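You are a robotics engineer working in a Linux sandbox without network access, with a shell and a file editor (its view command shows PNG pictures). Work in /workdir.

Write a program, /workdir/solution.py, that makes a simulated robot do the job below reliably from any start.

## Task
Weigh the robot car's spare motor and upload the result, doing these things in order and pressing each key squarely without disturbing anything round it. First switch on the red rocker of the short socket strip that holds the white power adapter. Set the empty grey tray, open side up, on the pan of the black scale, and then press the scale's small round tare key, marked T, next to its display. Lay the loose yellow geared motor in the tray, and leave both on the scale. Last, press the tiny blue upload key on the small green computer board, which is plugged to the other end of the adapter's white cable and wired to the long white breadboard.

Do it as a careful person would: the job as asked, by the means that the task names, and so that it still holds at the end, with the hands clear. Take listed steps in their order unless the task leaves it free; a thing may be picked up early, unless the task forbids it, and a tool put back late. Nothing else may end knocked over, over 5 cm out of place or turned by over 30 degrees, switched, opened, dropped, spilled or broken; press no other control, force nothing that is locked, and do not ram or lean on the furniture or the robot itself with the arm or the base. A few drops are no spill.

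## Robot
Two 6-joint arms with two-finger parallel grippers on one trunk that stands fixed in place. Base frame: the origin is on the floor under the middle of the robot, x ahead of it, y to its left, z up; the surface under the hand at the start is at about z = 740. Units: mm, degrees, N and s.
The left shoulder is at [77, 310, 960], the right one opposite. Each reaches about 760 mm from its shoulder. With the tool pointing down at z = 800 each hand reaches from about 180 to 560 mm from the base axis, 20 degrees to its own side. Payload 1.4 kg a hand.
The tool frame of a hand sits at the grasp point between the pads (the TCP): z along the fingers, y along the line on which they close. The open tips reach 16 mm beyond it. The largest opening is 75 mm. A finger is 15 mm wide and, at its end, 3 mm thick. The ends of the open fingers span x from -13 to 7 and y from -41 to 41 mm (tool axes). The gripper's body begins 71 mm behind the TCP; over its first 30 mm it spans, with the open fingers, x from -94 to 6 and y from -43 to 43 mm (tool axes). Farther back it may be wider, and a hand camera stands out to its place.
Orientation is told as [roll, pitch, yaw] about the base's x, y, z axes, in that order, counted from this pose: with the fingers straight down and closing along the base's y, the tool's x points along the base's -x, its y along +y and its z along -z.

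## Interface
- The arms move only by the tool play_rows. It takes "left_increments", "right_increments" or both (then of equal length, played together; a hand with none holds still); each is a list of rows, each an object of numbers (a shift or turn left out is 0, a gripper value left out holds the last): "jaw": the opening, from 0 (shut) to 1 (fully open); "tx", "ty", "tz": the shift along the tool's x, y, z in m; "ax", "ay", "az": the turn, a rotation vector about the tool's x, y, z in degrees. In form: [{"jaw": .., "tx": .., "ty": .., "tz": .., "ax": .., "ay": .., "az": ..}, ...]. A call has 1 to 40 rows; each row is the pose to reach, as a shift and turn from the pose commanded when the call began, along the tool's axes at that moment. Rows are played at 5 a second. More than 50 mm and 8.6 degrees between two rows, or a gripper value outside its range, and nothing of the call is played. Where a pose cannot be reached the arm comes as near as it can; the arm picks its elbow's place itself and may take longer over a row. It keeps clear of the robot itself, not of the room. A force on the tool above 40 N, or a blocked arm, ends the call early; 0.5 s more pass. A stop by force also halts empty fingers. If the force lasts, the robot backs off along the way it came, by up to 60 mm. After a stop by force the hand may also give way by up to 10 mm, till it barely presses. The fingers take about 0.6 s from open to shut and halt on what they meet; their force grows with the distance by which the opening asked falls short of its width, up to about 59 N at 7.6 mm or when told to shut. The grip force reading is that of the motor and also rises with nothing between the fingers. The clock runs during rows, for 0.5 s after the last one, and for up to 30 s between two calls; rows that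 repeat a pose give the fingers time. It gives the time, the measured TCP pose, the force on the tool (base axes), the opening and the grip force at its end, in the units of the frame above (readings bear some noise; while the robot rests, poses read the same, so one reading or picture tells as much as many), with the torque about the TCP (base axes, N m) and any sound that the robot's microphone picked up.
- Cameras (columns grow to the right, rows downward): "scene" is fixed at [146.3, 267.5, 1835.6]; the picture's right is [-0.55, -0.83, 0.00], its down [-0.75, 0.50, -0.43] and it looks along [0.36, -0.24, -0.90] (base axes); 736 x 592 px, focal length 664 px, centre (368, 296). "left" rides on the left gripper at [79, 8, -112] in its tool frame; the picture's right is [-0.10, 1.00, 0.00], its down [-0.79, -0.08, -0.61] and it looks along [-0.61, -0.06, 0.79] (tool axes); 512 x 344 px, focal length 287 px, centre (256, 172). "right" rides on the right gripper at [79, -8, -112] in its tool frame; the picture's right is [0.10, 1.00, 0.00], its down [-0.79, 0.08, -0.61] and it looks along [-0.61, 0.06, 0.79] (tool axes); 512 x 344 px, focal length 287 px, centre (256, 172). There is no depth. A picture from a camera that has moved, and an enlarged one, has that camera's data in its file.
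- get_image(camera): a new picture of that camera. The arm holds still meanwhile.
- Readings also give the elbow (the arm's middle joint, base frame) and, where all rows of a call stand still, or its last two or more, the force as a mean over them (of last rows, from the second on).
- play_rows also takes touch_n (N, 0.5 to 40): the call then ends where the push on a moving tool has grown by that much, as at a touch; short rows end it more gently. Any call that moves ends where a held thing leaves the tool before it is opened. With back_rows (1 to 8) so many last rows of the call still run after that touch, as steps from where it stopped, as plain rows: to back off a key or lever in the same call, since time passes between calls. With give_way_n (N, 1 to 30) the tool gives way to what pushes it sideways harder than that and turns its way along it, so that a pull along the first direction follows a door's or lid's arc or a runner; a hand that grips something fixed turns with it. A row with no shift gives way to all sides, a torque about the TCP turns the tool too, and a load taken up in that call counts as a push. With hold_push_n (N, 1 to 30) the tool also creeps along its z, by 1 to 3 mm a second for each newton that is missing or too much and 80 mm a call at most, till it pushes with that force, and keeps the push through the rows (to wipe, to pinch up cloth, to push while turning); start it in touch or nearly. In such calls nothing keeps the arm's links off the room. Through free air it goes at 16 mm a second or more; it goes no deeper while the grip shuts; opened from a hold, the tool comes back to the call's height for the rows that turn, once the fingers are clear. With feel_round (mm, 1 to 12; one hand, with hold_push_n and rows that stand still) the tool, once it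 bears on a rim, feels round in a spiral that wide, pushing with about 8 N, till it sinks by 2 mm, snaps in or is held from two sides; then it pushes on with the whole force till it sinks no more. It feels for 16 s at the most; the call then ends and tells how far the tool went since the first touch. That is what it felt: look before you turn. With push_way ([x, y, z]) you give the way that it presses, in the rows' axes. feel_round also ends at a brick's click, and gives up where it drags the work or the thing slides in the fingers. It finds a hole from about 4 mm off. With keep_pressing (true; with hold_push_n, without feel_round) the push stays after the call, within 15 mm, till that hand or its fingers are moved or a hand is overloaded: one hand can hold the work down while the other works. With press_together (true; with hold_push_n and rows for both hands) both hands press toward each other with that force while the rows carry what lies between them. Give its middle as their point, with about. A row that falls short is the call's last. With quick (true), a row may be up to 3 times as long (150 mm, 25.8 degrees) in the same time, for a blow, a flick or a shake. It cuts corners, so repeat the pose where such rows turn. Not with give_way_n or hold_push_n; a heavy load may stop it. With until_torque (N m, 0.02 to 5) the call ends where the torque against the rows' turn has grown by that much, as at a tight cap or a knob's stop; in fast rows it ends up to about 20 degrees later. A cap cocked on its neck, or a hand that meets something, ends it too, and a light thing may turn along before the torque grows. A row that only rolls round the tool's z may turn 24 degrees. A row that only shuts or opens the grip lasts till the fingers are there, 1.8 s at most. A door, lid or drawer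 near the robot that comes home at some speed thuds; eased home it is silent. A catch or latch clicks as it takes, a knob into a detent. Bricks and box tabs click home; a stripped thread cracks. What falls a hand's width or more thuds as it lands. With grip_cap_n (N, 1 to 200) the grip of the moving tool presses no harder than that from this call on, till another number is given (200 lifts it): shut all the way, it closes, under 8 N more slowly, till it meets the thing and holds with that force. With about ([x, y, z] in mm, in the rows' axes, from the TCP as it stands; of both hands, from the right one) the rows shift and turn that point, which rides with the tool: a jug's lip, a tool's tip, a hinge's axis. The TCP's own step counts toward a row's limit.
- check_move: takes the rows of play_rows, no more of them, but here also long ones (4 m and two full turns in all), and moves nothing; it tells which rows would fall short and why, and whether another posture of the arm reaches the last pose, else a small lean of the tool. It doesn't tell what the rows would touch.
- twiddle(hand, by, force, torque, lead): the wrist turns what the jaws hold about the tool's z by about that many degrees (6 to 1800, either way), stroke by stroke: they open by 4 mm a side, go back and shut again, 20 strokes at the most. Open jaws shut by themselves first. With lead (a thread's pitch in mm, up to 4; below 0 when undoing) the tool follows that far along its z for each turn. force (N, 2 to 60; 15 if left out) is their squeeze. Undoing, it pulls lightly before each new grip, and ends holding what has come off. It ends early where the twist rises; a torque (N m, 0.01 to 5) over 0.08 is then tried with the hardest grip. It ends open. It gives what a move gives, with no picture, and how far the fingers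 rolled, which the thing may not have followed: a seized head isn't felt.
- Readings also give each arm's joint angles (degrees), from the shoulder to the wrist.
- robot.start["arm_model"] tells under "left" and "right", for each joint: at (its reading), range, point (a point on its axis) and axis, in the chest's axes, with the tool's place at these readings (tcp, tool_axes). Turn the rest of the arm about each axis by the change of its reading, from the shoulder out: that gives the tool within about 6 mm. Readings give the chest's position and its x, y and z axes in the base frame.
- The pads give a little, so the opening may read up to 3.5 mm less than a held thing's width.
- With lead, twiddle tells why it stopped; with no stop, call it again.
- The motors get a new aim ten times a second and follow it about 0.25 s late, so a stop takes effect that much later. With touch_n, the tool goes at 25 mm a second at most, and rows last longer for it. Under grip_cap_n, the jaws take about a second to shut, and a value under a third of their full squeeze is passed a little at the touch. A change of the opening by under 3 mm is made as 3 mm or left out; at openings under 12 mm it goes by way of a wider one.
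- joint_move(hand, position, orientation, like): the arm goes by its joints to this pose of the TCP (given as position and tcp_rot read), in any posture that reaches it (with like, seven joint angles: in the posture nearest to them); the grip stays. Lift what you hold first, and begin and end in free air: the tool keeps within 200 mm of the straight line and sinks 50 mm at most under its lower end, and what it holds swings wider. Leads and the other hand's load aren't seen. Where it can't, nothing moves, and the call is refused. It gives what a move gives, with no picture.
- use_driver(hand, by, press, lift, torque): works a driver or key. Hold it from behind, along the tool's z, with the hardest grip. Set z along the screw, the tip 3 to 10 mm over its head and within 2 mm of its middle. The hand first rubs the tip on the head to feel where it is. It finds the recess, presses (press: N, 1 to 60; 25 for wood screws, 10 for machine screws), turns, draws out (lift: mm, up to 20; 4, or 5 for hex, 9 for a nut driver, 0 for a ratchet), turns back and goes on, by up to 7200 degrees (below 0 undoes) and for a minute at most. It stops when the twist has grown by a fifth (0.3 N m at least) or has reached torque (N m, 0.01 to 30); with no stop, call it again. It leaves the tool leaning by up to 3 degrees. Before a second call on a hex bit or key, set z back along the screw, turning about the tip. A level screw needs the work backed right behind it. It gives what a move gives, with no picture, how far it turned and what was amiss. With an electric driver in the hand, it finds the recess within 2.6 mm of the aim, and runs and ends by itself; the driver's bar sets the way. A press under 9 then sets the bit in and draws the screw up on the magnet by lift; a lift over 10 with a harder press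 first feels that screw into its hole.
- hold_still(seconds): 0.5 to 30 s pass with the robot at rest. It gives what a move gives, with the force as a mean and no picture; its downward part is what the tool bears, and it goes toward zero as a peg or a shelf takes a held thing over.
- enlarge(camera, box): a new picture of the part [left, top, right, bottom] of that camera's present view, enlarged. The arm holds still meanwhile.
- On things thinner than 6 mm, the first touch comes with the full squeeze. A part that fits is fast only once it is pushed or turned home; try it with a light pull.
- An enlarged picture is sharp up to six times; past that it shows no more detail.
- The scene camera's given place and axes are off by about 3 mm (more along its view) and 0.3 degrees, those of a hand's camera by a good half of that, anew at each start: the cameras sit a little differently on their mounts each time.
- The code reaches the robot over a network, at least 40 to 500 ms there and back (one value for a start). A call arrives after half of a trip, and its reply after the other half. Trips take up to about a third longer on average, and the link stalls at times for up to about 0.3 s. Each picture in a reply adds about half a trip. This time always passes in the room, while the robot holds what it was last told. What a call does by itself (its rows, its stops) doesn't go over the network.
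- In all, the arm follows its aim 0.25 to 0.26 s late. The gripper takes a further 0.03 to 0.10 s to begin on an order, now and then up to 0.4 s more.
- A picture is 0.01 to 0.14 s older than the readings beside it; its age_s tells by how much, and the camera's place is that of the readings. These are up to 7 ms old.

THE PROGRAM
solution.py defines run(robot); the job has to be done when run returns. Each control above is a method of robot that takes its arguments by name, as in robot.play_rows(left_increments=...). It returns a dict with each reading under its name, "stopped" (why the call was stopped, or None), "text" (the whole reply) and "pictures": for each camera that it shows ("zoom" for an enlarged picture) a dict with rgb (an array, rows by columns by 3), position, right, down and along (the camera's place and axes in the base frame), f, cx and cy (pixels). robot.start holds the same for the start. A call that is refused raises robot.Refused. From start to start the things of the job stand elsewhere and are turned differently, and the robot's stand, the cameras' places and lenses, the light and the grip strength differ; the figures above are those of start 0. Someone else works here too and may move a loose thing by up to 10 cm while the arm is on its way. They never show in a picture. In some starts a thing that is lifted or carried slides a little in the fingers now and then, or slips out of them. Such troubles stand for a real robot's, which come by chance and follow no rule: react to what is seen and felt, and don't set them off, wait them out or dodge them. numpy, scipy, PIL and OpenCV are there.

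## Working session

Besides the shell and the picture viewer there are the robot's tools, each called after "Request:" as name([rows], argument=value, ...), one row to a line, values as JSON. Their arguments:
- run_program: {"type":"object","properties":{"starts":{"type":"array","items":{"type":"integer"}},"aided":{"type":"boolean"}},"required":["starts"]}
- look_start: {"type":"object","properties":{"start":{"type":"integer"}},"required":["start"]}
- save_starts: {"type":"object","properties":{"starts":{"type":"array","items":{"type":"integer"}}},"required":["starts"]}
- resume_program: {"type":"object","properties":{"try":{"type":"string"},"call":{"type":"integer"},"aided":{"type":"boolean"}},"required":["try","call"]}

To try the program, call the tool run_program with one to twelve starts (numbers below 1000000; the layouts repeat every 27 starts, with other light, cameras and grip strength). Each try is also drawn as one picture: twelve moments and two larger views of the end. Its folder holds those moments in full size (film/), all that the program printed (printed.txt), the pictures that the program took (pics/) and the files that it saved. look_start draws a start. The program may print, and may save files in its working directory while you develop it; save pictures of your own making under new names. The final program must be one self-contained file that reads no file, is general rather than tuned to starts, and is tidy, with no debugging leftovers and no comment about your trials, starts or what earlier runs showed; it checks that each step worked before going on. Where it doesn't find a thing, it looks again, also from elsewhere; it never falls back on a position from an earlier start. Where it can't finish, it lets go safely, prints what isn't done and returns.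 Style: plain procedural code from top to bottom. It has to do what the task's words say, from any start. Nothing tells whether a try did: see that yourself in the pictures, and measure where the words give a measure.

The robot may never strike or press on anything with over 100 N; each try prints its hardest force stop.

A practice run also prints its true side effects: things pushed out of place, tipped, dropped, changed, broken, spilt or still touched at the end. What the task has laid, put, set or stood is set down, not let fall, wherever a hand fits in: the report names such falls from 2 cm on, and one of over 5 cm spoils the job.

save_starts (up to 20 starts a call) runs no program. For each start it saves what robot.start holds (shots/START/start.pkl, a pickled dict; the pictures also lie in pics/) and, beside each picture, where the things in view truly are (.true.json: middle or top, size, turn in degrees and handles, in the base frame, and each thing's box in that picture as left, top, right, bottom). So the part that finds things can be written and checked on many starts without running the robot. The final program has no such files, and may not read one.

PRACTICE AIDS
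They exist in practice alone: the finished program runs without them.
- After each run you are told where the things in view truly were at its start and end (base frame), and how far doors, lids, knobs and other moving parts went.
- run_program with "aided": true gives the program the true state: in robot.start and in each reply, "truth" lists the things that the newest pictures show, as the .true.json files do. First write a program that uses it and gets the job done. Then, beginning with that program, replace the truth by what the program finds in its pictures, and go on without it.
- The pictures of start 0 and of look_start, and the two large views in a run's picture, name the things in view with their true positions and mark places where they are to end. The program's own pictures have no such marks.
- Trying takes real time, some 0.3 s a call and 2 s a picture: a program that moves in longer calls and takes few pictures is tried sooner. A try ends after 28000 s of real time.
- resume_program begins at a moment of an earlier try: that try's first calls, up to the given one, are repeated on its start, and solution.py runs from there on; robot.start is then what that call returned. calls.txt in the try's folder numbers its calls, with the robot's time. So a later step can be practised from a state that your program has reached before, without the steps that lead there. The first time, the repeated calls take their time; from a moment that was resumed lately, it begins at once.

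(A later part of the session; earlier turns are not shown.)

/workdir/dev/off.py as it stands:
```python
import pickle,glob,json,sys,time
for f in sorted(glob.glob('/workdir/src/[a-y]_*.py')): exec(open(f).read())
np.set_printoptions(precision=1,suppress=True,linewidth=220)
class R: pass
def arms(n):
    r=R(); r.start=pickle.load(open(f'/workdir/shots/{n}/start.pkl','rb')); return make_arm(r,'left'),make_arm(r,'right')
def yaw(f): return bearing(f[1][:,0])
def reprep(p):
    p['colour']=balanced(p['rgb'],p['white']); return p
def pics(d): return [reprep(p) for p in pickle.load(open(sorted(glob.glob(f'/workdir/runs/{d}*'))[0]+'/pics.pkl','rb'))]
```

Request:
run_program(starts=[400,401,402,403,404,405,406,407,408,409,410,411])

```text
start 400: the program ran to its end; ended at 285 s after 204 calls; force stops 0; side effects: none; picture: runs/047_start400/film.png
truly, at the start (base frame, mm): short socket rail switch middle [619.0, 235.0, 784.0], turned to -12.0 degrees (shut -12.0, open 12.0); grey recycling tray middle [279.0, -36.0, 751.0], turned 153.0 degrees; kitchen scale pan top [540.0, -52.0, 758.0], turned 0.0 degrees; kitchen scale tare button middle [595.0, -156.0, 759.0], slid to -0.0 (shut 0.0, open 2.0); geared motor middle [241.0, -240.0, 751.0], turned -155.0 degrees; grey recycling tray floor top [279.0, -36.0, 742.0], turned 153.0 degrees; marker pen middle [430.0, -340.0, 749.0], turned -70.0 degrees; kitchen scale middle [540.0, -70.0, 749.0], turned 0.0 degrees
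truly, at the end (base frame, mm): short socket rail switch middle [621.0, 235.0, 784.0], turned to 12.0 degrees (shut -12.0, open 12.0); grey recycling tray middle [543.0, -51.0, 769.0], turned 10.0 degrees; kitchen scale pan top [540.0, -52.0, 758.0], turned 0.0 degrees; kitchen scale tare button middle [595.0, -156.0, 759.0], slid to -0.0 (shut 0.0, open 2.0); geared motor middle [531.0, -50.0, 773.0], turned -165.0 degrees; grey recycling tray floor top [543.0, -51.0, 760.0], turned 10.0 degrees; pliers middle [427.0, -520.0, 748.0], turned -98.0 degrees; marker pen middle [430.0, -340.0, 749.0], turned -70.0 degrees; insulating tape middle [490.0, -690.0, 749.0], turned -90.0 degrees; empty tape core middle [435.0, -755.0, 749.0], turned -90.0 degrees
truly, parts that move: short socket rail switch turns from -12 (shut) to 12 (open) degrees: -12 at the start, -12 to 12 on the way, 12 at the end; kitchen scale tare button slides from 0 (shut) to 2 (open) mm: -0 at the start, -0 to 2 on the way, -0 at the end; upload button slides from 0 (shut) to 1 (open) mm: -0 at the start, -0 to 1 on the way, -0 at the end
The motor is weighed and the result uploaded.

start 401: the program ran to its end; ended at 241 s after 190 calls; force stops 0; side effects: none; picture: runs/047_start401/film.png
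truly, at the start (base frame, mm): short socket rail switch middle [619.0, 285.0, 784.0], turned to -12.0 degrees (shut -12.0, open 12.0); grey recycling tray middle [296.0, 72.0, 751.0], turned 111.0 degrees; kitchen scale pan top [540.0, -2.0, 758.0], turned 0.0 degrees; kitchen scale tare button middle [595.0, -106.0, 759.0], slid to -0.0 (shut 0.0, open 2.0); geared motor middle [372.0, -127.0, 751.0], turned 96.0 degrees; grey recycling tray floor top [296.0, 72.0, 742.0], turned 111.0 degrees; marker pen middle [430.0, -290.0, 749.0], turned -70.0 degrees; kitchen scale middle [540.0, -20.0, 749.0], turned 0.0 degrees; pliers middle [427.0, -470.0, 748.0], turned -98.0 degrees
truly, at the end (base frame, mm): short socket rail switch middle [621.0, 285.0, 784.0], turned to 12.0 degrees (shut -12.0, open 12.0); grey recycling tray middle [543.0, -4.0, 769.0], turned 20.0 degrees; kitchen scale pan top [540.0, -2.0, 758.0], turned 0.0 degrees; kitchen scale tare button middle [595.0, -106.0, 759.0], slid to -0.0 (shut 0.0, open 2.0); geared motor middle [540.0, -7.0, 773.0], turned 105.0 degrees; grey recycling tray floor top [543.0, -4.0, 760.0], turned 20.0 degrees; pliers middle [427.0, -470.0, 748.0], turned -98.0 degrees; marker pen middle [430.0, -290.0, 749.0], turned -70.0 degrees; insulating tape middle [490.0, -640.0, 749.0], turned -90.0 degrees; empty tape core middle [435.0, -705.0, 749.0], turned -90.0 degrees
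truly, parts that move: short socket rail switch turns from -12 (shut) to 12 (open) degrees: -12 at the start, -12 to 12 on the way, 12 at the end; kitchen scale tare button slides from 0 (shut) to 2 (open) mm: -0 at the start, -0 to 2 on the way, -0 at the end; upload button slides from 0 (shut) to 1 (open) mm: -0 at the start, -0 to 1 on the way, -0 at the end
The motor is weighed and the result uploaded.

start 402: the program ran to its end; ended at 324 s after 196 calls; force stops 0; side effects: none; picture: runs/047_start402/film.png
truly, at the start (base frame, mm): short socket rail switch middle [619.0, 285.0, 784.0], turned to -12.0 degrees (shut -12.0, open 12.0); grey recycling tray middle [289.0, 18.0, 751.0], turned 172.0 degrees; kitchen scale pan top [540.0, -2.0, 758.0], turned 0.0 degrees; kitchen scale tare button middle [595.0, -106.0, 759.0], slid to -0.0 (shut 0.0, open 2.0); geared motor middle [362.0, -200.0, 751.0], turned -158.0 degrees; grey recycling tray floor top [289.0, 18.0, 742.0], turned 172.0 degrees; marker pen middle [430.0, -290.0, 749.0], turned -70.0 degrees; kitchen scale middle [540.0, -20.0, 749.0], turned 0.0 degrees; pliers middle [427.0, -470.0, 748.0], turned -98.0 degrees; computer power plug middle [651.0, -238.0, 744.0], turned -54.0 degrees
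truly, at the end (base frame, mm): short socket rail switch middle [621.0, 285.0, 784.0], turned to 12.0 degrees (shut -12.0, open 12.0); grey recycling tray middle [551.0, -11.0, 769.0], turned 20.0 degrees; kitchen scale pan top [540.0, -2.0, 758.0], turned 0.0 degrees; kitchen scale tare button middle [595.0, -106.0, 759.0], slid to -0.0 (shut 0.0, open 2.0); geared motor middle [549.0, -12.0, 773.0], turned 134.0 degrees; grey recycling tray floor top [551.0, -11.0, 760.0], turned 20.0 degrees; pliers middle [427.0, -470.0, 748.0], turned -98.0 degrees; marker pen middle [430.0, -290.0, 749.0], turned -70.0 degrees; insulating tape middle [490.0, -640.0, 749.0], turned -90.0 degrees; empty tape core middle [435.0, -705.0, 749.0], turned -90.0 degrees
truly, parts that move: short socket rail switch turns from -12 (shut) to 12 (open) degrees: -12 at the start, -12 to 12 on the way, 12 at the end; kitchen scale tare button slides from 0 (shut) to 2 (open) mm: -0 at the start, -0 to 2 on the way, -0 at the end; upload button slides from 0 (shut) to 1 (open) mm: -0 at the start, -0 to 1 on the way, -0 at the end
The motor is weighed and the result uploaded.

start 403: the program ran to its end; ended at 249 s after 193 calls; force stops 0; side effects: none; picture: runs/047_start403/film.png
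truly, at the start (base frame, mm): short socket rail switch middle [669.0, 185.0, 784.0], turned to -12.0 degrees (shut -12.0, open 12.0); grey recycling tray middle [399.0, -4.0, 751.0], turned -2.0 degrees; kitchen scale pan top [590.0, -102.0, 758.0], turned 0.0 degrees; kitchen scale tare button middle [645.0, -206.0, 759.0], slid to -0.0 (shut 0.0, open 2.0); geared motor middle [309.0, -240.0, 751.0], turned -34.0 degrees; grey recycling tray floor top [399.0, -4.0, 742.0], turned -2.0 degrees; marker pen middle [480.0, -390.0, 749.0], turned -70.0 degrees; kitchen scale middle [590.0, -120.0, 749.0], turned 0.0 degrees; pliers middle [477.0, -570.0, 748.0], turned -98.0 degrees
truly, at the end (base frame, mm): short socket rail switch middle [671.0, 185.0, 784.0], turned to 12.0 degrees (shut -12.0, open 12.0); grey recycling tray middle [599.0, -103.0, 769.0], turned 0.0 degrees; kitchen scale pan top [590.0, -102.0, 758.0], turned 0.0 degrees; kitchen scale tare button middle [645.0, -206.0, 759.0], slid to -0.0 (shut 0.0, open 2.0); geared motor middle [593.0, -109.0, 773.0], turned -45.0 degrees; grey recycling tray floor top [599.0, -103.0, 760.0], turned 0.0 degrees; marker pen middle [480.0, -390.0, 749.0], turned -70.0 degrees; pliers middle [477.0, -570.0, 748.0], turned -98.0 degrees
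truly, parts that move: short socket rail switch turns from -12 (shut) to 12 (open) degrees: -12 at the start, -12 to 12 on the way, 12 at the end; kitchen scale tare button slides from 0 (shut) to 2 (open) mm: -0 at the start, -0 to 2 on the way, -0 at the end; upload button slides from 0 (shut) to 1 (open) mm: -0 at the start, -0 to 1 on the way, -0 at the end
The motor is weighed and the result uploaded.

start 404: the program ran to its end; ended at 244 s after 190 calls; force stops 0; side effects: none; picture: runs/047_start404/film.png
truly, at the start (base frame, mm): short socket rail switch middle [619.0, 235.0, 784.0], turned to -12.0 degrees (shut -12.0, open 12.0); grey recycling tray middle [347.0, -23.0, 751.0], turned -90.0 degrees; kitchen scale pan top [540.0, -52.0, 758.0], turned 0.0 degrees; kitchen scale tare button middle [595.0, -156.0, 759.0], slid to -0.0 (shut 0.0, open 2.0); geared motor middle [291.0, -150.0, 751.0], turned 156.0 degrees; grey recycling tray floor top [347.0, -23.0, 742.0], turned -90.0 degrees; marker pen middle [430.0, -340.0, 749.0], turned -70.0 degrees; kitchen scale middle [540.0, -70.0, 749.0], turned 0.0 degrees; pliers middle [427.0, -520.0, 748.0], turned -98.0 degrees
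truly, at the end (base frame, mm): short socket rail switch middle [621.0, 235.0, 784.0], turned to 12.0 degrees (shut -12.0, open 12.0); grey recycling tray middle [551.0, -53.0, 769.0], turned 1.0 degrees; kitchen scale pan top [540.0, -52.0, 758.0], turned 0.0 degrees; kitchen scale tare button middle [595.0, -156.0, 759.0], slid to -0.0 (shut 0.0, open 2.0); geared motor middle [528.0, -56.0, 773.0], turned -135.0 degrees; grey recycling tray floor top [551.0, -53.0, 760.0], turned 1.0 degrees; pliers middle [427.0, -520.0, 748.0], turned -98.0 degrees; marker pen middle [430.0, -340.0, 749.0], turned -70.0 degrees; insulating tape middle [490.0, -690.0, 749.0], turned -90.0 degrees; empty tape core middle [435.0, -755.0, 749.0], turned -90.0 degrees
truly, parts that move: short socket rail switch turns from -12 (shut) to 12 (open) degrees: -12 at the start, -12 to 12 on the way, 12 at the end; kitchen scale tare button slides from 0 (shut) to 2 (open) mm: -0 at the start, -0 to 2 on the way, -0 at the end; upload button slides from 0 (shut) to 1 (open) mm: -0 at the start, -0 to 1 on the way, -0 at the end
The motor is weighed and the result uploaded.

start 405: the program ran to its end; ended at 262 s after 199 calls; force stops 0; side effects: none; picture: runs/047_start405/film.png
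truly, at the start (base frame, mm): short socket rail switch middle [619.0, 235.0, 784.0], turned to -12.0 degrees (shut -12.0, open 12.0); grey recycling tray middle [258.0, 19.0, 751.0], turned 112.0 degrees; kitchen scale pan top [540.0, -52.0, 758.0], turned 0.0 degrees; kitchen scale tare button middle [595.0, -156.0, 759.0], slid to -0.0 (shut 0.0, open 2.0); geared motor middle [371.0, -171.0, 751.0], turned -18.0 degrees; grey recycling tray floor top [258.0, 19.0, 742.0], turned 112.0 degrees; marker pen middle [430.0, -340.0, 749.0], turned -70.0 degrees; kitchen scale middle [540.0, -70.0, 749.0], turned 0.0 degrees
truly, at the end (base frame, mm): short socket rail switch middle [621.0, 235.0, 784.0], turned to 12.0 degrees (shut -12.0, open 12.0); grey recycling tray middle [549.0, -50.0, 769.0], turned 0.0 degrees; kitchen scale pan top [540.0, -52.0, 758.0], turned 0.0 degrees; kitchen scale tare button middle [595.0, -156.0, 759.0], slid to -0.0 (shut 0.0, open 2.0); geared motor middle [537.0, -52.0, 773.0], turned 46.0 degrees; grey recycling tray floor top [549.0, -50.0, 760.0], turned 0.0 degrees; pliers middle [427.0, -520.0, 748.0], turned -98.0 degrees; marker pen middle [430.0, -340.0, 749.0], turned -70.0 degrees; insulating tape middle [490.0, -690.0, 749.0], turned -90.0 degrees; empty tape core middle [435.0, -755.0, 749.0], turned -90.0 degrees
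truly, parts that move: short socket rail switch turns from -12 (shut) to 12 (open) degrees: -12 at the start, -12 to 12 on the way, 12 at the end; kitchen scale tare button slides from 0 (shut) to 2 (open) mm: -0 at the start, -0 to 2 on the way, -0 at the end; upload button slides from 0 (shut) to 1 (open) mm: -0 at the start, -0 to 1 on the way, -0 at the end
The motor is weighed and the result uploaded.

start 406: the program ran to its end; ended at 235 s after 194 calls; force stops 0; side effects: none; picture: runs/047_start406/film.png
truly, at the start (base frame, mm): short socket rail switch middle [619.0, 235.0, 784.0], turned to -12.0 degrees (shut -12.0, open 12.0); grey recycling tray middle [339.0, 14.0, 751.0], turned 79.0 degrees; kitchen scale pan top [540.0, -52.0, 758.0], turned 0.0 degrees; kitchen scale tare button middle [595.0, -156.0, 759.0], slid to -0.0 (shut 0.0, open 2.0); geared motor middle [301.0, -195.0, 751.0], turned -19.0 degrees; grey recycling tray floor top [339.0, 14.0, 742.0], turned 79.0 degrees; marker pen middle [430.0, -340.0, 749.0], turned -70.0 degrees; kitchen scale middle [540.0, -70.0, 749.0], turned 0.0 degrees
truly, at the end (base frame, mm): short socket rail switch middle [621.0, 235.0, 784.0], turned to 12.0 degrees (shut -12.0, open 12.0); grey recycling tray middle [547.0, -50.0, 769.0], turned -180.0 degrees; kitchen scale pan top [540.0, -52.0, 758.0], turned 0.0 degrees; kitchen scale tare button middle [595.0, -156.0, 759.0], slid to -0.0 (shut 0.0, open 2.0); geared motor middle [534.0, -48.0, 773.0], turned -45.0 degrees; grey recycling tray floor top [547.0, -50.0, 760.0], turned -180.0 degrees; pliers middle [427.0, -520.0, 748.0], turned -98.0 degrees; marker pen middle [430.0, -340.0, 749.0],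 turned -70.0 degrees; insulating tape middle [490.0, -690.0, 749.0], turned -90.0 degrees; empty tape core middle [435.0, -755.0, 749.0], turned -90.0 degrees
truly, parts that move: short socket rail switch turns from -12 (shut) to 12 (open) degrees: -12 at the start, -12 to 12 on the way, 12 at the end; kitchen scale tare button slides from 0 (shut) to 2 (open) mm: -0 at the start, -0 to 2 on the way, -0 at the end; upload button slides from 0 (shut) to 1 (open) mm: -0 at the start, -0 to 1 on the way, -0 at the end
The motor is weighed and the result uploaded.

start 407: the program ran to its end; ended at 341 s after 267 calls; force stops 0; side effects: none; picture: runs/047_start407/film.png
truly, at the start (base frame, mm): short socket rail switch middle [619.0, 235.0, 784.0], turned to -12.0 degrees (shut -12.0, open 12.0); grey recycling tray middle [336.0, 25.0, 751.0], turned 74.0 degrees; kitchen scale pan top [540.0, -52.0, 758.0], turned 0.0 degrees; kitchen scale tare button middle [595.0, -156.0, 759.0], slid to -0.0 (shut 0.0, open 2.0); geared motor middle [295.0, -215.0, 751.0], turned -160.0 degrees; grey recycling tray floor top [336.0, 25.0, 742.0], turned 74.0 degrees; marker pen middle [430.0, -340.0, 749.0], turned -70.0 degrees; kitchen scale middle [540.0, -70.0, 749.0], turned 0.0 degrees
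truly, at the end (base frame, mm): short socket rail switch middle [621.0, 235.0, 784.0], turned to 12.0 degrees (shut -12.0, open 12.0); grey recycling tray middle [548.0, -60.0, 769.0], turned 10.0 degrees; kitchen scale pan top [540.0, -52.0, 758.0], turned 0.0 degrees; kitchen scale tare button middle [595.0, -156.0, 759.0], slid to -0.0 (shut 0.0, open 2.0); geared motor middle [526.0, -64.0, 773.0], turned -135.0 degrees; grey recycling tray floor top [548.0, -60.0, 760.0], turned 10.0 degrees; pliers middle [427.0, -520.0, 748.0], turned -98.0 degrees; marker pen middle [430.0, -340.0, 749.0], turned -70.0 degrees; insulating tape middle [490.0, -690.0, 749.0], turned -90.0 degrees; empty tape core middle [435.0, -755.0, 749.0], turned -90.0 degrees
truly, parts that move: short socket rail switch turns from -12 (shut) to 12 (open) degrees: -12 at the start, -12 to 12 on the way, 12 at the end; kitchen scale tare button slides from 0 (shut) to 2 (open) mm: -0 at the start, -0 to 2 on the way, -0 at the end; upload button slides from 0 (shut) to 1 (open) mm: -0 at the start, -0 to 1 on the way, -0 at the end
Trouble: the right hand camera does not find a thing where it was seen
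The motor is weighed and the result uploaded.

start 408: the program ran to its end; ended at 231 s after 188 calls; force stops 0; side effects: none; picture: runs/047_start408/film.png
truly, at the start (base frame, mm): short socket rail switch middle [619.0, 285.0, 784.0], turned to -12.0 degrees (shut -12.0, open 12.0); grey recycling tray middle [364.0, -58.0, 751.0], turned 110.0 degrees; kitchen scale pan top [540.0, -2.0, 758.0], turned 0.0 degrees; kitchen scale tare button middle [595.0, -106.0, 759.0], slid to -0.0 (shut 0.0, open 2.0); geared motor middle [260.0, -75.0, 751.0], turned -8.0 degrees; grey recycling tray floor top [364.0, -58.0, 742.0], turned 110.0 degrees; marker pen middle [430.0, -290.0, 749.0], turned -70.0 degrees; kitchen scale middle [540.0, -20.0, 749.0], turned 0.0 degrees; pliers middle [427.0, -470.0, 748.0], turned -98.0 degrees; computer power plug middle [651.0, -238.0, 744.0], turned -54.0 degrees
truly, at the end (base frame, mm): short socket rail switch middle [621.0, 285.0, 784.0], turned to 12.0 degrees (shut -12.0, open 12.0); grey recycling tray middle [538.0, -2.0, 769.0], turned 179.0 degrees; kitchen scale pan top [540.0, -2.0, 758.0], turned 0.0 degrees; kitchen scale tare button middle [595.0, -106.0, 759.0], slid to -0.0 (shut 0.0, open 2.0); geared motor middle [544.0, -5.0, 773.0], turned -31.0 degrees; grey recycling tray floor top [538.0, -2.0, 760.0], turned 179.0 degrees; pliers middle [427.0, -470.0, 748.0], turned -98.0 degrees; marker pen middle [430.0, -290.0, 749.0], turned -70.0 degrees; insulating tape middle [490.0, -640.0, 749.0], turned -90.0 degrees; empty tape core middle [435.0, -705.0, 749.0], turned -90.0 degrees
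truly, parts that move: short socket rail switch turns from -12 (shut) to 12 (open) degrees: -12 at the start, -12 to 12 on the way, 12 at the end; kitchen scale tare button slides from 0 (shut) to 2 (open) mm: -0 at the start, -0 to 2 on the way, -0 at the end; tester plunger slides from 0 (shut) to 8 (open) mm: -0 at the start, -0 to -0 on the way, -0 at the end; upload button slides from 0 (shut) to 1 (open) mm: -0 at the start, -0 to 1 on the way, -0 at the end
The motor is weighed and the result uploaded.

start 409: the program ran to its end; ended at 236 s after 190 calls; force stops 0; side effects: none; picture: runs/047_start409/film.png
truly, at the start (base frame, mm): short socket rail switch middle [619.0, 235.0, 784.0], turned to -12.0 degrees (shut -12.0, open 12.0); grey recycling tray middle [351.0, -79.0, 751.0], turned 12.0 degrees; kitchen scale pan top [540.0, -52.0, 758.0], turned 0.0 degrees; kitchen scale tare button middle [595.0, -156.0, 759.0], slid to -0.0 (shut 0.0, open 2.0); geared motor middle [404.0, -240.0, 751.0], turned 82.0 degrees; grey recycling tray floor top [351.0, -79.0, 742.0], turned 12.0 degrees; kitchen scale middle [540.0, -70.0, 749.0], turned 0.0 degrees; marker pen middle [430.0, -340.0, 749.0], turned -70.0 degrees; pen pot middle [570.0, 140.0, 789.0], turned -90.0 degrees
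truly, at the end (base frame, mm): short socket rail switch middle [621.0, 235.0, 784.0], turned to 12.0 degrees (shut -12.0, open 12.0); grey recycling tray middle [542.0, -58.0, 769.0], turned 0.0 degrees; kitchen scale pan top [540.0, -52.0, 758.0], turned 0.0 degrees; kitchen scale tare button middle [595.0, -156.0, 759.0], slid to -0.0 (shut 0.0, open 2.0); geared motor middle [519.0, -58.0, 773.0], turned -135.0 degrees; grey recycling tray floor top [542.0, -58.0, 760.0], turned 0.0 degrees; pliers middle [427.0, -520.0, 748.0], turned -98.0 degrees; marker pen middle [430.0, -340.0, 749.0], turned -70.0 degrees; insulating tape middle [490.0, -690.0, 749.0], turned -90.0 degrees; empty tape core middle [435.0, -755.0, 749.0], turned -90.0 degrees
truly, parts that move: short socket rail switch turns from -12 (shut) to 12 (open) degrees: -12 at the start, -12 to 12 on the way, 12 at the end; kitchen scale tare button slides from 0 (shut) to 2 (open) mm: -0 at the start, -0 to 2 on the way, -0 at the end; upload button slides from 0 (shut) to 1 (open) mm: -0 at the start, -0 to 1 on the way, -0 at the end
The motor is weighed and the result uploaded.

start 410: the program ran to its end; ended at 297 s after 191 calls; force stops 0; side effects: none; picture: runs/047_start410/film.png
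truly, at the start (base frame, mm): short socket rail switch middle [619.0, 235.0, 784.0], turned to -12.0 degrees (shut -12.0, open 12.0); grey recycling tray middle [333.0, 56.0, 751.0], turned -60.0 degrees; kitchen scale pan top [540.0, -52.0, 758.0], turned 0.0 degrees; kitchen scale tare button middle [595.0, -156.0, 759.0], slid to -0.0 (shut 0.0, open 2.0); geared motor middle [403.0, -157.0, 751.0], turned 141.0 degrees; grey recycling tray floor top [333.0, 56.0, 742.0], turned -60.0 degrees; kitchen scale middle [540.0, -70.0, 749.0], turned 0.0 degrees; marker pen middle [430.0, -340.0, 749.0], turned -70.0 degrees
truly, at the end (base frame, mm): short socket rail switch middle [621.0, 235.0, 784.0], turned to 12.0 degrees (shut -12.0, open 12.0); grey recycling tray middle [543.0, -43.0, 769.0], turned 0.0 degrees; kitchen scale pan top [540.0, -52.0, 758.0], turned 0.0 degrees; kitchen scale tare button middle [595.0, -156.0, 759.0], slid to -0.0 (shut 0.0, open 2.0); geared motor middle [537.0, -44.0, 773.0], turned 133.0 degrees; grey recycling tray floor top [543.0, -43.0, 760.0], turned 0.0 degrees; pliers middle [427.0, -520.0, 748.0], turned -98.0 degrees; marker pen middle [430.0, -340.0, 749.0], turned -70.0 degrees; insulating tape middle [490.0, -690.0, 749.0], turned -90.0 degrees; empty tape core middle [435.0, -755.0, 749.0], turned -90.0 degrees
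truly, parts that move: short socket rail switch turns from -12 (shut) to 12 (open) degrees: -12 at the start, -12 to 12 on the way, 12 at the end; kitchen scale tare button slides from 0 (shut) to 2 (open) mm: -0 at the start, -0 to 2 on the way, -0 at the end; upload button slides from 0 (shut) to 1 (open) mm: -0 at the start, -0 to 1 on the way, -0 at the end
The motor is weighed and the result uploaded.

start 411: the program ran to its end; ended at 326 s after 250 calls; force stops 0; side effects: none; picture: runs/047_start411/film.png
truly, at the start (base frame, mm): short socket rail switch middle [619.0, 285.0, 784.0], turned to -12.0 degrees (shut -12.0, open 12.0); grey recycling tray middle [256.0, 76.0, 751.0], turned 78.0 degrees; kitchen scale pan top [540.0, -2.0, 758.0], turned 0.0 degrees; kitchen scale tare button middle [595.0, -106.0, 759.0], slid to -0.0 (shut 0.0, open 2.0); geared motor middle [492.0, -166.0, 751.0], turned 87.0 degrees; grey recycling tray floor top [256.0, 76.0, 742.0], turned 78.0 degrees; marker pen middle [430.0, -290.0, 749.0], turned -70.0 degrees; kitchen scale middle [540.0, -20.0, 749.0], turned 0.0 degrees
truly, at the end (base frame, mm): short socket rail switch middle [621.0, 285.0, 784.0], turned to 12.0 degrees (shut -12.0, open 12.0); grey recycling tray middle [553.0, 0.0, 769.0], turned 19.0 degrees; kitchen scale pan top [540.0, -2.0, 758.0], turned 0.0 degrees; kitchen scale tare button middle [595.0, -106.0, 759.0], slid to -0.0 (shut 0.0, open 2.0); geared motor middle [545.0, -6.0, 773.0], turned 135.0 degrees; grey recycling tray floor top [553.0, 0.0, 760.0], turned 19.0 degrees; pliers middle [427.0, -470.0, 748.0], turned -98.0 degrees; marker pen middle [430.0, -290.0, 749.0], turned -70.0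 degrees; insulating tape middle [490.0, -640.0, 749.0], turned -90.0 degrees; empty tape core middle [435.0, -705.0, 749.0], turned -90.0 degrees
truly, parts that move: short socket rail switch turns from -12 (shut) to 12 (open) degrees: -12 at the start, -12 to 12 on the way, 12 at the end; kitchen scale tare button slides from 0 (shut) to 2 (open) mm: -0 at the start, -0 to 2 on the way, -0 at the end; upload button slides from 0 (shut) to 1 (open) mm: -0 at the start, -0 to 1 on the way, -0 at the end
Trouble: the right hand camera does not find a thing where it was seen
Trouble: the right hand camera does not find a thing where it was seen
Trouble: the right hand camera does not find a thing where it was seen
The motor is weighed and the result uploaded.
```

```bash
cd /workdir; cat dev/t56.py | head -40; python3 dev/t56.py 047_start407 047_start411 2>&1 | tail -40; ls runs/047_start411/pics | grep png | tr '\n' ' '; cat dev/pw.py
```

```text
exec(open('/workdir/dev/off.py').read()); exec(open('/workdir/src/z_run.py').read())
for d in sys.argv[1:]:
    s=None; print(d,end=': ')
    for f in sorted(glob.glob(f'../runs/{d}/pics/*_scene.json'))[1:]:
        p={k:np.array(v) if isinstance(v,list) else v for k,v in json.load(open(f)).items()}
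        p['rgb']=cv2.imread(f[:-4]+'png')[...,::-1].copy()
        if s is None: r=R(); r.start={'pictures':{'scene':p}}; s=make_scene(r)
        p.update(colour=balanced(p['rgb'],s['white']),slack=(.1,.1),owner=s)
        if s['scale'] is None: s.update(scale=fit_scale(p,BENCH,BENCH_HALF),bare=p)
        t=find_tray(s,p,WORK,WORK_HALF); m=motor_candidates(p,WORK,WORK_HALF)
        print(f.split('/')[-1][:3],'T',t and '%.0f,%.0f/%.0f'%(*t[0][:2],yaw(t)),'M',m and '%.0f,%.0f/%.0f'%(*m[0][0][:2],yaw(m[0])),end=' | ')
    print()
047_start407: 
047_start411: 
000_left.png 000_right.png 000_scene.png 002_scene.png 003_zoom.png 008_zoom.png 014_zoom.png 019_zoom.png 040_zoom.png 044_scene.png 049_zoom.png 055_zoom.png 059_zoom.png 065_zoom.png 069_zoom.png 072_zoom.png 107_scene.png 112_zoom.png 116_zoom.png 141_zoom.png 142_scene.png 147_zoom.png 150_zoom.png 154_zoom.png 157_zoom.png 160_zoom.png 164_scene.png 169_zoom.png 172_zoom.png 175_zoom.png 179_zoom.png 182_scene.png 187_zoom.png 190_zoom.png 193_zoom.png 196_zoom.png 199_zoom.png 203_scene.png 207_zoom.png 211_zoom.png 249_scene.png 250_zoom.png 251_zoom.png 252_zoom.png 256_zoom.png 260_zoom.png 286_scene.png 287_zoom.png import sys,glob,cv2
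from util import save
ims=[]
for a in sys.argv[2:]:
    d,idx=a.split(':')
    for i in idx.split(','):
        f=sorted(glob.glob(f'../runs/{d}/pics/{i}_*.png'))[-1] if i!='last' else sorted(glob.glob(f'../runs/{d}/pics/*_scene.png'))[-1]
        im=cv2.imread(f)[...,::-1].copy(); im=cv2.resize(im,(im.shape[1]*344//im.shape[0],344),interpolation=cv2.INTER_AREA); cv2.putText(im,f'{d} {i}',(4,14),0,.5,(255,0,255),1); ims.append(im)
save('a.png',ims,int(sys.argv[1]))
```

View /workdir/runs/047_start411/film.png

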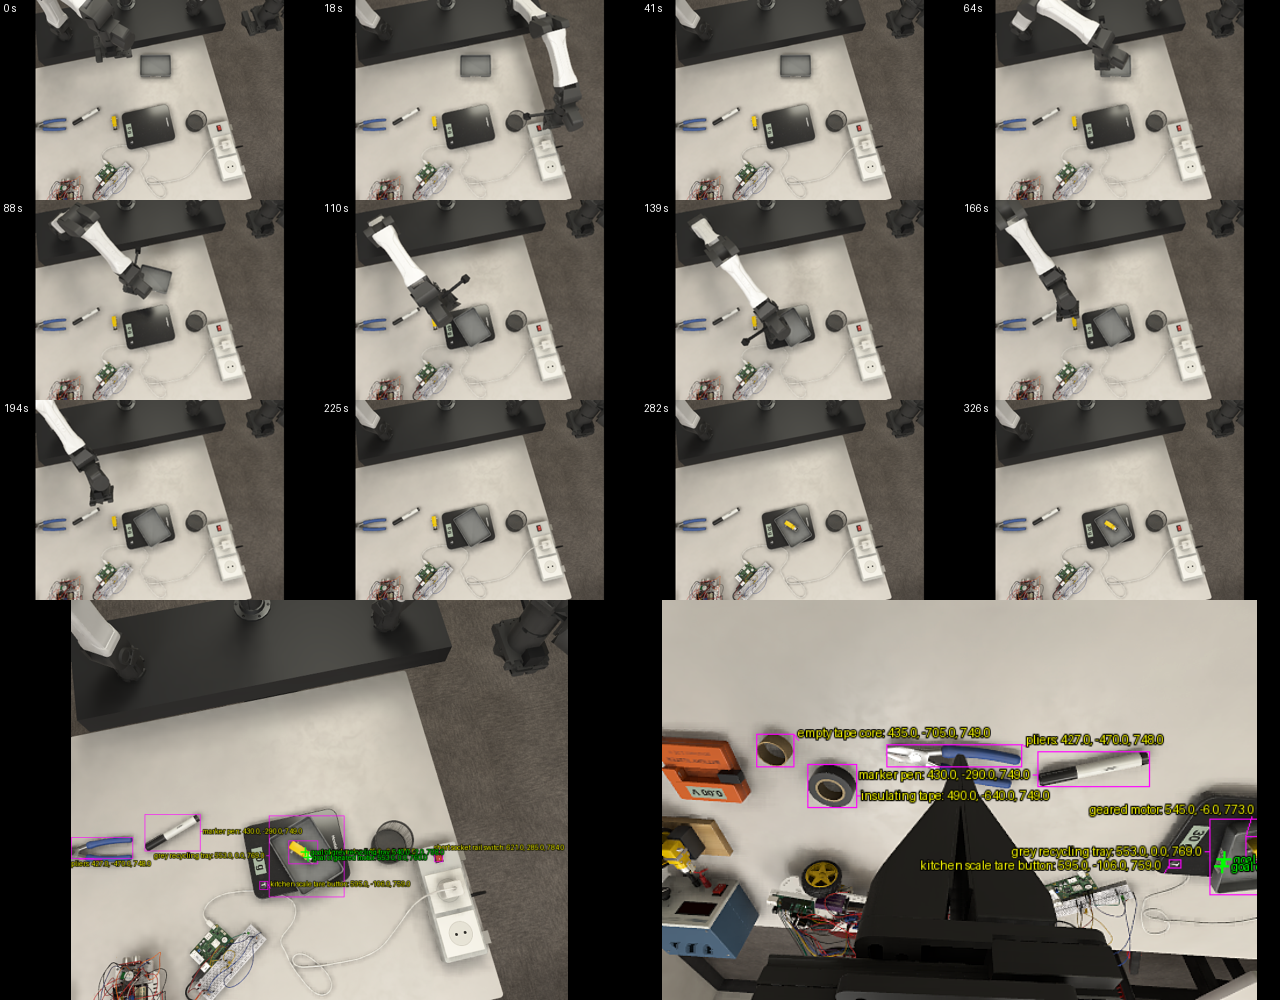

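```bash
cd /workdir/dev; python3 t56.py 047_start407 047_start411 2>&1 | tail -5; python3 pw.py 3 047_start411:147,150,154,157,160,169,172,175,179,187,190,193,196,199,207,211
```

```text
047_start407: 002 T 338,30/72 M [] | 040 T 338,30/72 M [] | 076 T 370,-35/72 M [] | 129 T 548,-48/8 M [] | 160 T 548,-48/8 M [] | 216 T 548,-55/8 M [] | 276 T 548,-55/8 M [] | 
047_start411: 002 T 255,75/76 M 489,-168/180 | 044 T 255,75/76 M 489,-168/180 | 107 T 550,-5/20 M 489,-168/180 | 142 T 550,-5/20 M 489,-168/180 | 164 T 550,-5/20 M 489,-168/180 | 182 T 550,-5/20 M 489,-168/180 | 203 T 550,-5/20 M 489,-168/180 | 249 T 552,0/20 M 538,-8/-135 | 286 T 552,0/20 M 538,-8/-135 | 
```

View /workdir/dev/a.png

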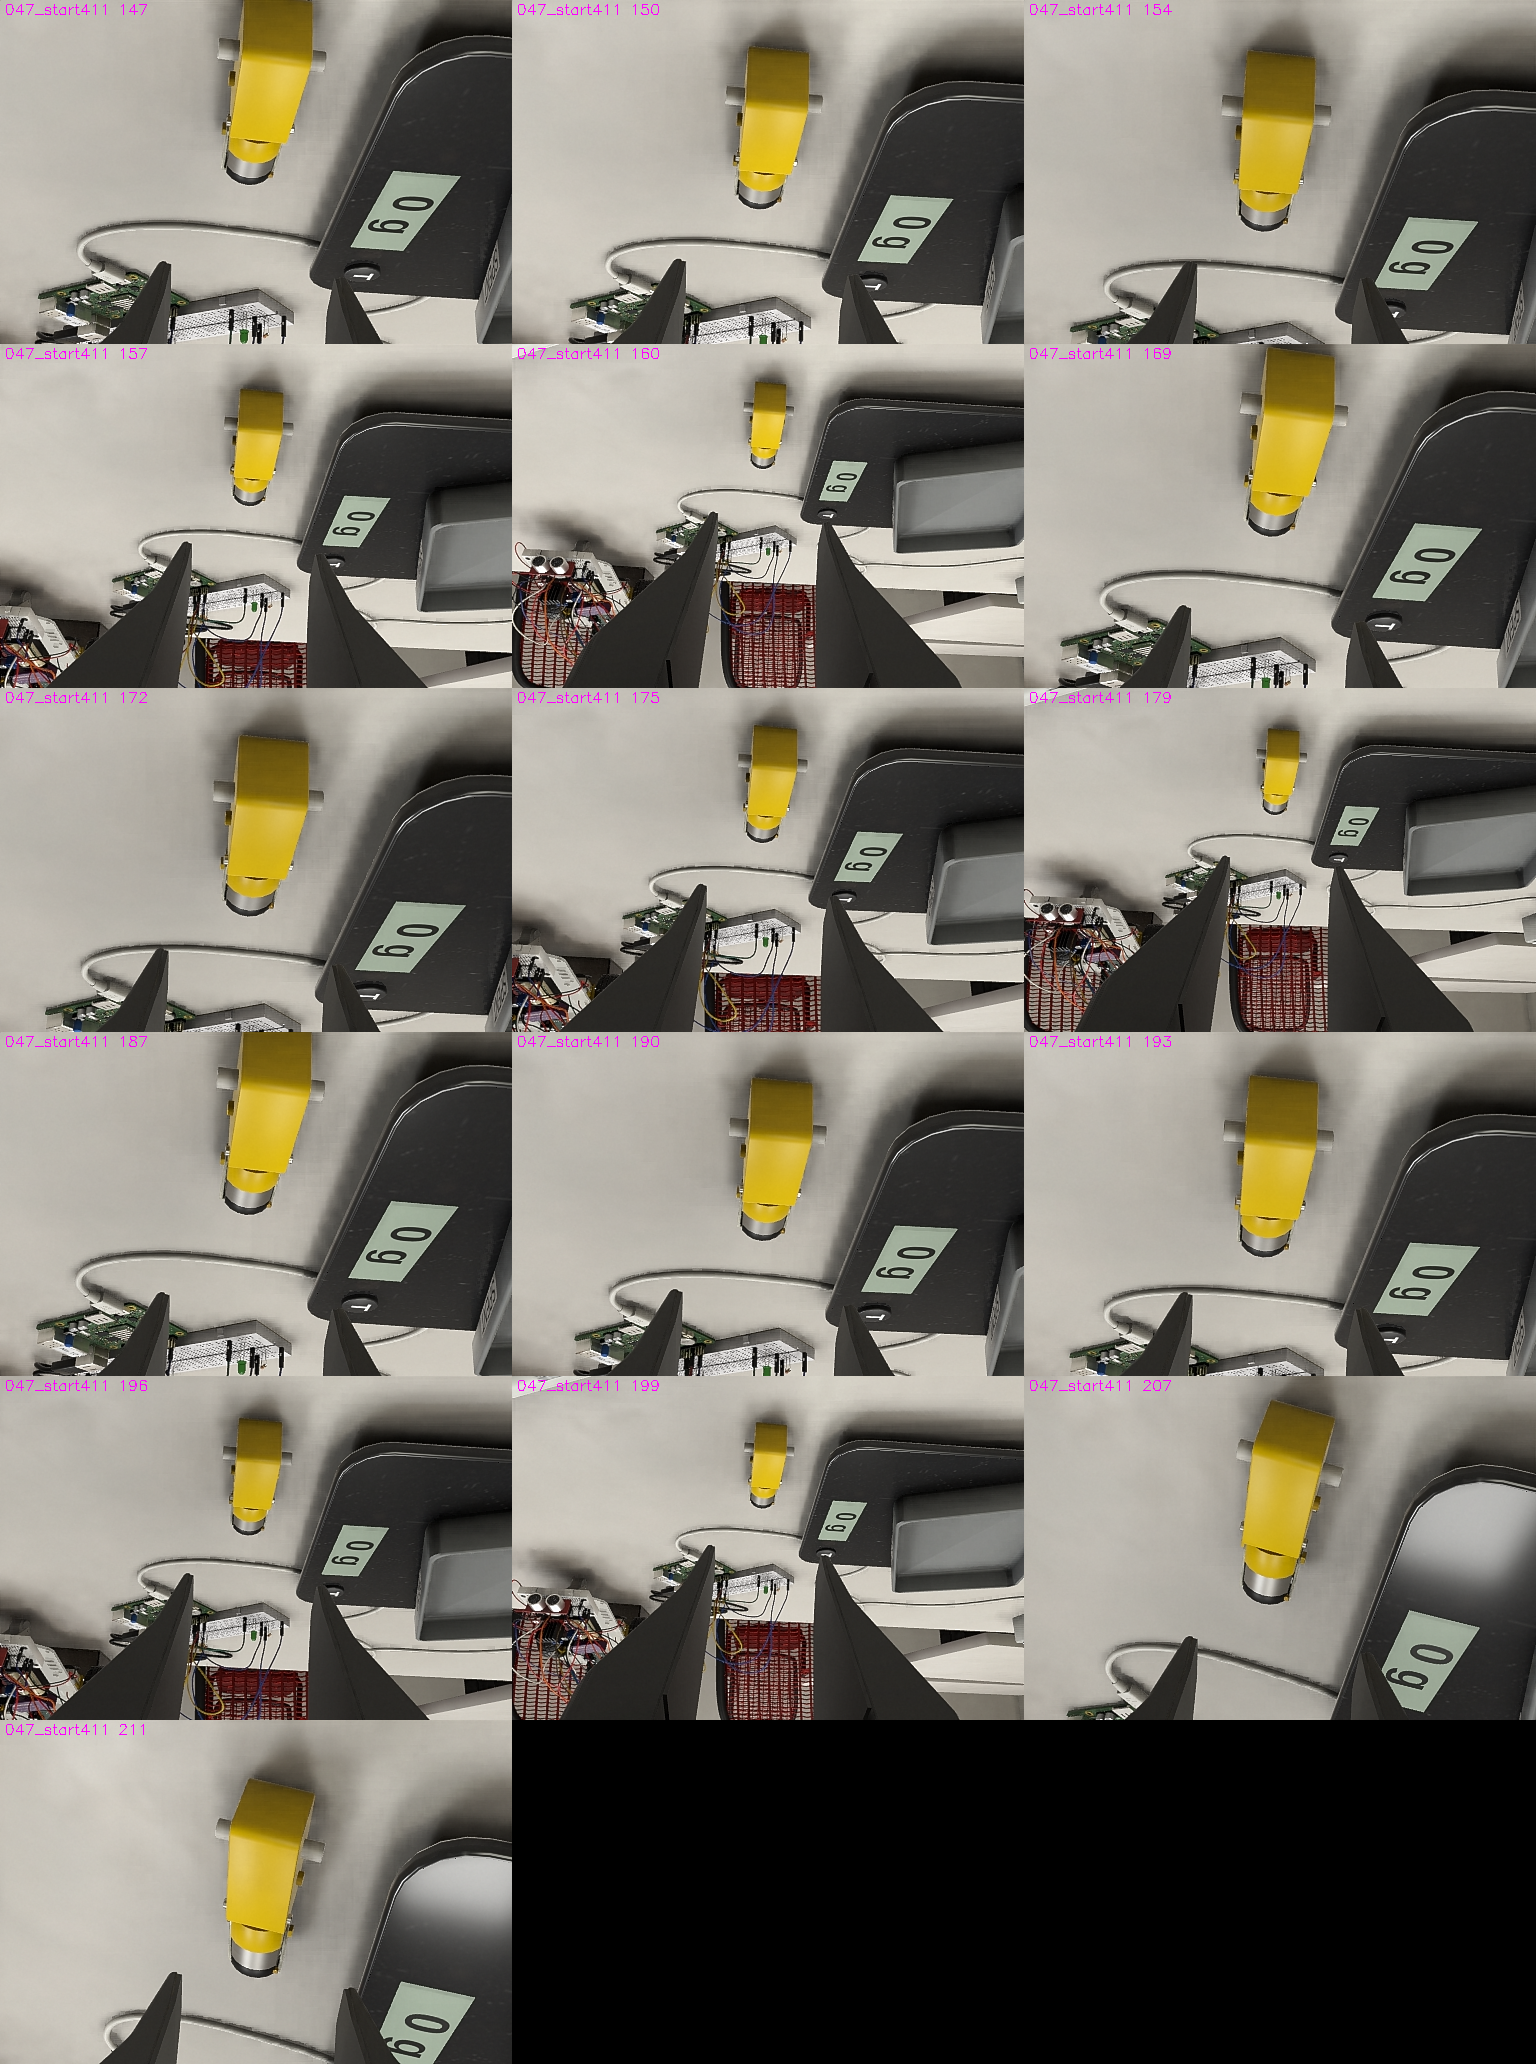

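```bash
cd /workdir/dev; cat off.py; cat util.py | head -30; ls ../runs/047_start407/pics | grep png | tr '\n' ' '; python3 pw.py 3 047_start407:002,160,216,276; cat ../runs/047_start411/pics/150_zoom.json
```

```text
import pickle,glob,json,sys,time
for f in sorted(glob.glob('/workdir/src/[a-y]_*.py')): exec(open(f).read())
np.set_printoptions(precision=1,suppress=True,linewidth=220)
class R: pass
def arms(n):
    r=R(); r.start=pickle.load(open(f'/workdir/shots/{n}/start.pkl','rb')); return make_arm(r,'left'),make_arm(r,'right')
def yaw(f): return bearing(f[1][:,0])
def reprep(p):
    p['colour']=balanced(p['rgb'],p['white']); return p
def pics(d): return [reprep(p) for p in pickle.load(open(sorted(glob.glob(f'/workdir/runs/{d}*'))[0]+'/pics.pkl','rb'))]
import numpy as np, json, cv2
from PIL import Image
def load(f):
    p={k:(np.array(v) if isinstance(v,list) else v) for k,v in json.load(open(f.replace('.png','.json'))).items()}
    p['rgb']=np.array(Image.open(f).convert('RGB')); return p
def proj(p,X):
    d=np.asarray(X,float)-p['position']; z=d@p['along']
    return np.stack([p['cx']+p['f']*(d@p['right'])/z, p['cy']+p['f']*(d@p['down'])/z],-1)
def onplane(p,uv,z):
    uv=np.asarray(uv,float)
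    d=p['along']+((uv[...,:1]-p['cx'])*p['right']+(uv[...,1:]-p['cy'])*p['down'])/p['f']
    return p['position']+d*((z-p['position'][2])/d[...,2:])
def ortho(p,c,half,res,yaw=0,grid=0):
    n=int(2*half/res); a=(np.arange(n)-n/2+.5)*res
    U,V=np.meshgrid(a,-a); cs,sn=np.cos(np.radians(yaw)),np.sin(np.radians(yaw))
    X=np.stack([c[0]+cs*U-sn*V,c[1]+sn*U+cs*V,np.full_like(U,c[2])],-1)
    uv=(proj(p,X)-.5).astype(np.float32)
    im=cv2.remap(p['rgb'],uv[...,0],uv[...,1],cv2.INTER_CUBIC)
    if grid:
        for k in np.arange(-(half//grid)*grid,half+.01,grid):
            for l in np.arange(-(half//grid)*grid,half+.01,grid):
                cv2.circle(im,(int(n/2+k/res),int(n/2+l/res)),2 if k or l else 3,(255,0,255),-1)
    return im
def save(f,ims,n=3):
    h=max(i.shape[0] for i in ims); w=max(i.shape[1] for i in ims)
    W=np.zeros((h*((len(ims)+n-1)//n),w*n,3),np.uint8)
    for i,im in enumerate(ims):
        if im.ndim==2: im=np.dstack([im]*3)
        W[(i//n)*h:(i//n)*h+im.shape[0],(i%n)*w:(i%n)*w+im.shape[1]]=im
    I=Image.fromarray(W)
000_left.png 000_right.png 000_scene.png 002_scene.png 003_zoom.png 008_zoom.png 014_zoom.png 019_zoom.png 037_zoom.png 040_scene.png 045_zoom.png 051_zoom.png 055_zoom.png 061_zoom.png 065_zoom.png 068_zoom.png 072_zoom.png 076_scene.png 081_zoom.png 087_zoom.png 091_zoom.png 095_zoom.png 129_scene.png 133_zoom.png 138_zoom.png 159_zoom.png 160_scene.png 164_right.png 169_right.png 175_zoom.png 178_zoom.png 216_scene.png 220_right.png 224_right.png 229_right.png 233_right.png 237_right.png 238_zoom.png 242_right.png 243_zoom.png 246_zoom.png 247_zoom.png 251_zoom.png 255_zoom.png 276_scene.png 280_right.png 284_right.png 288_right.png 293_right.png 297_right.png 298_zoom.png 302_right.png 303_zoom.png {"position": [322.1, -181.2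, 876.6], "right": [-0.1066, 0.9925, -0.0597], "down": [0.3433, 0.093, 0.9346], "along": [0.9332, 0.0792, -0.3506], "f": 576.9, "cx": 254.0, "cy": 346.0, "age_s": 0.03}
```

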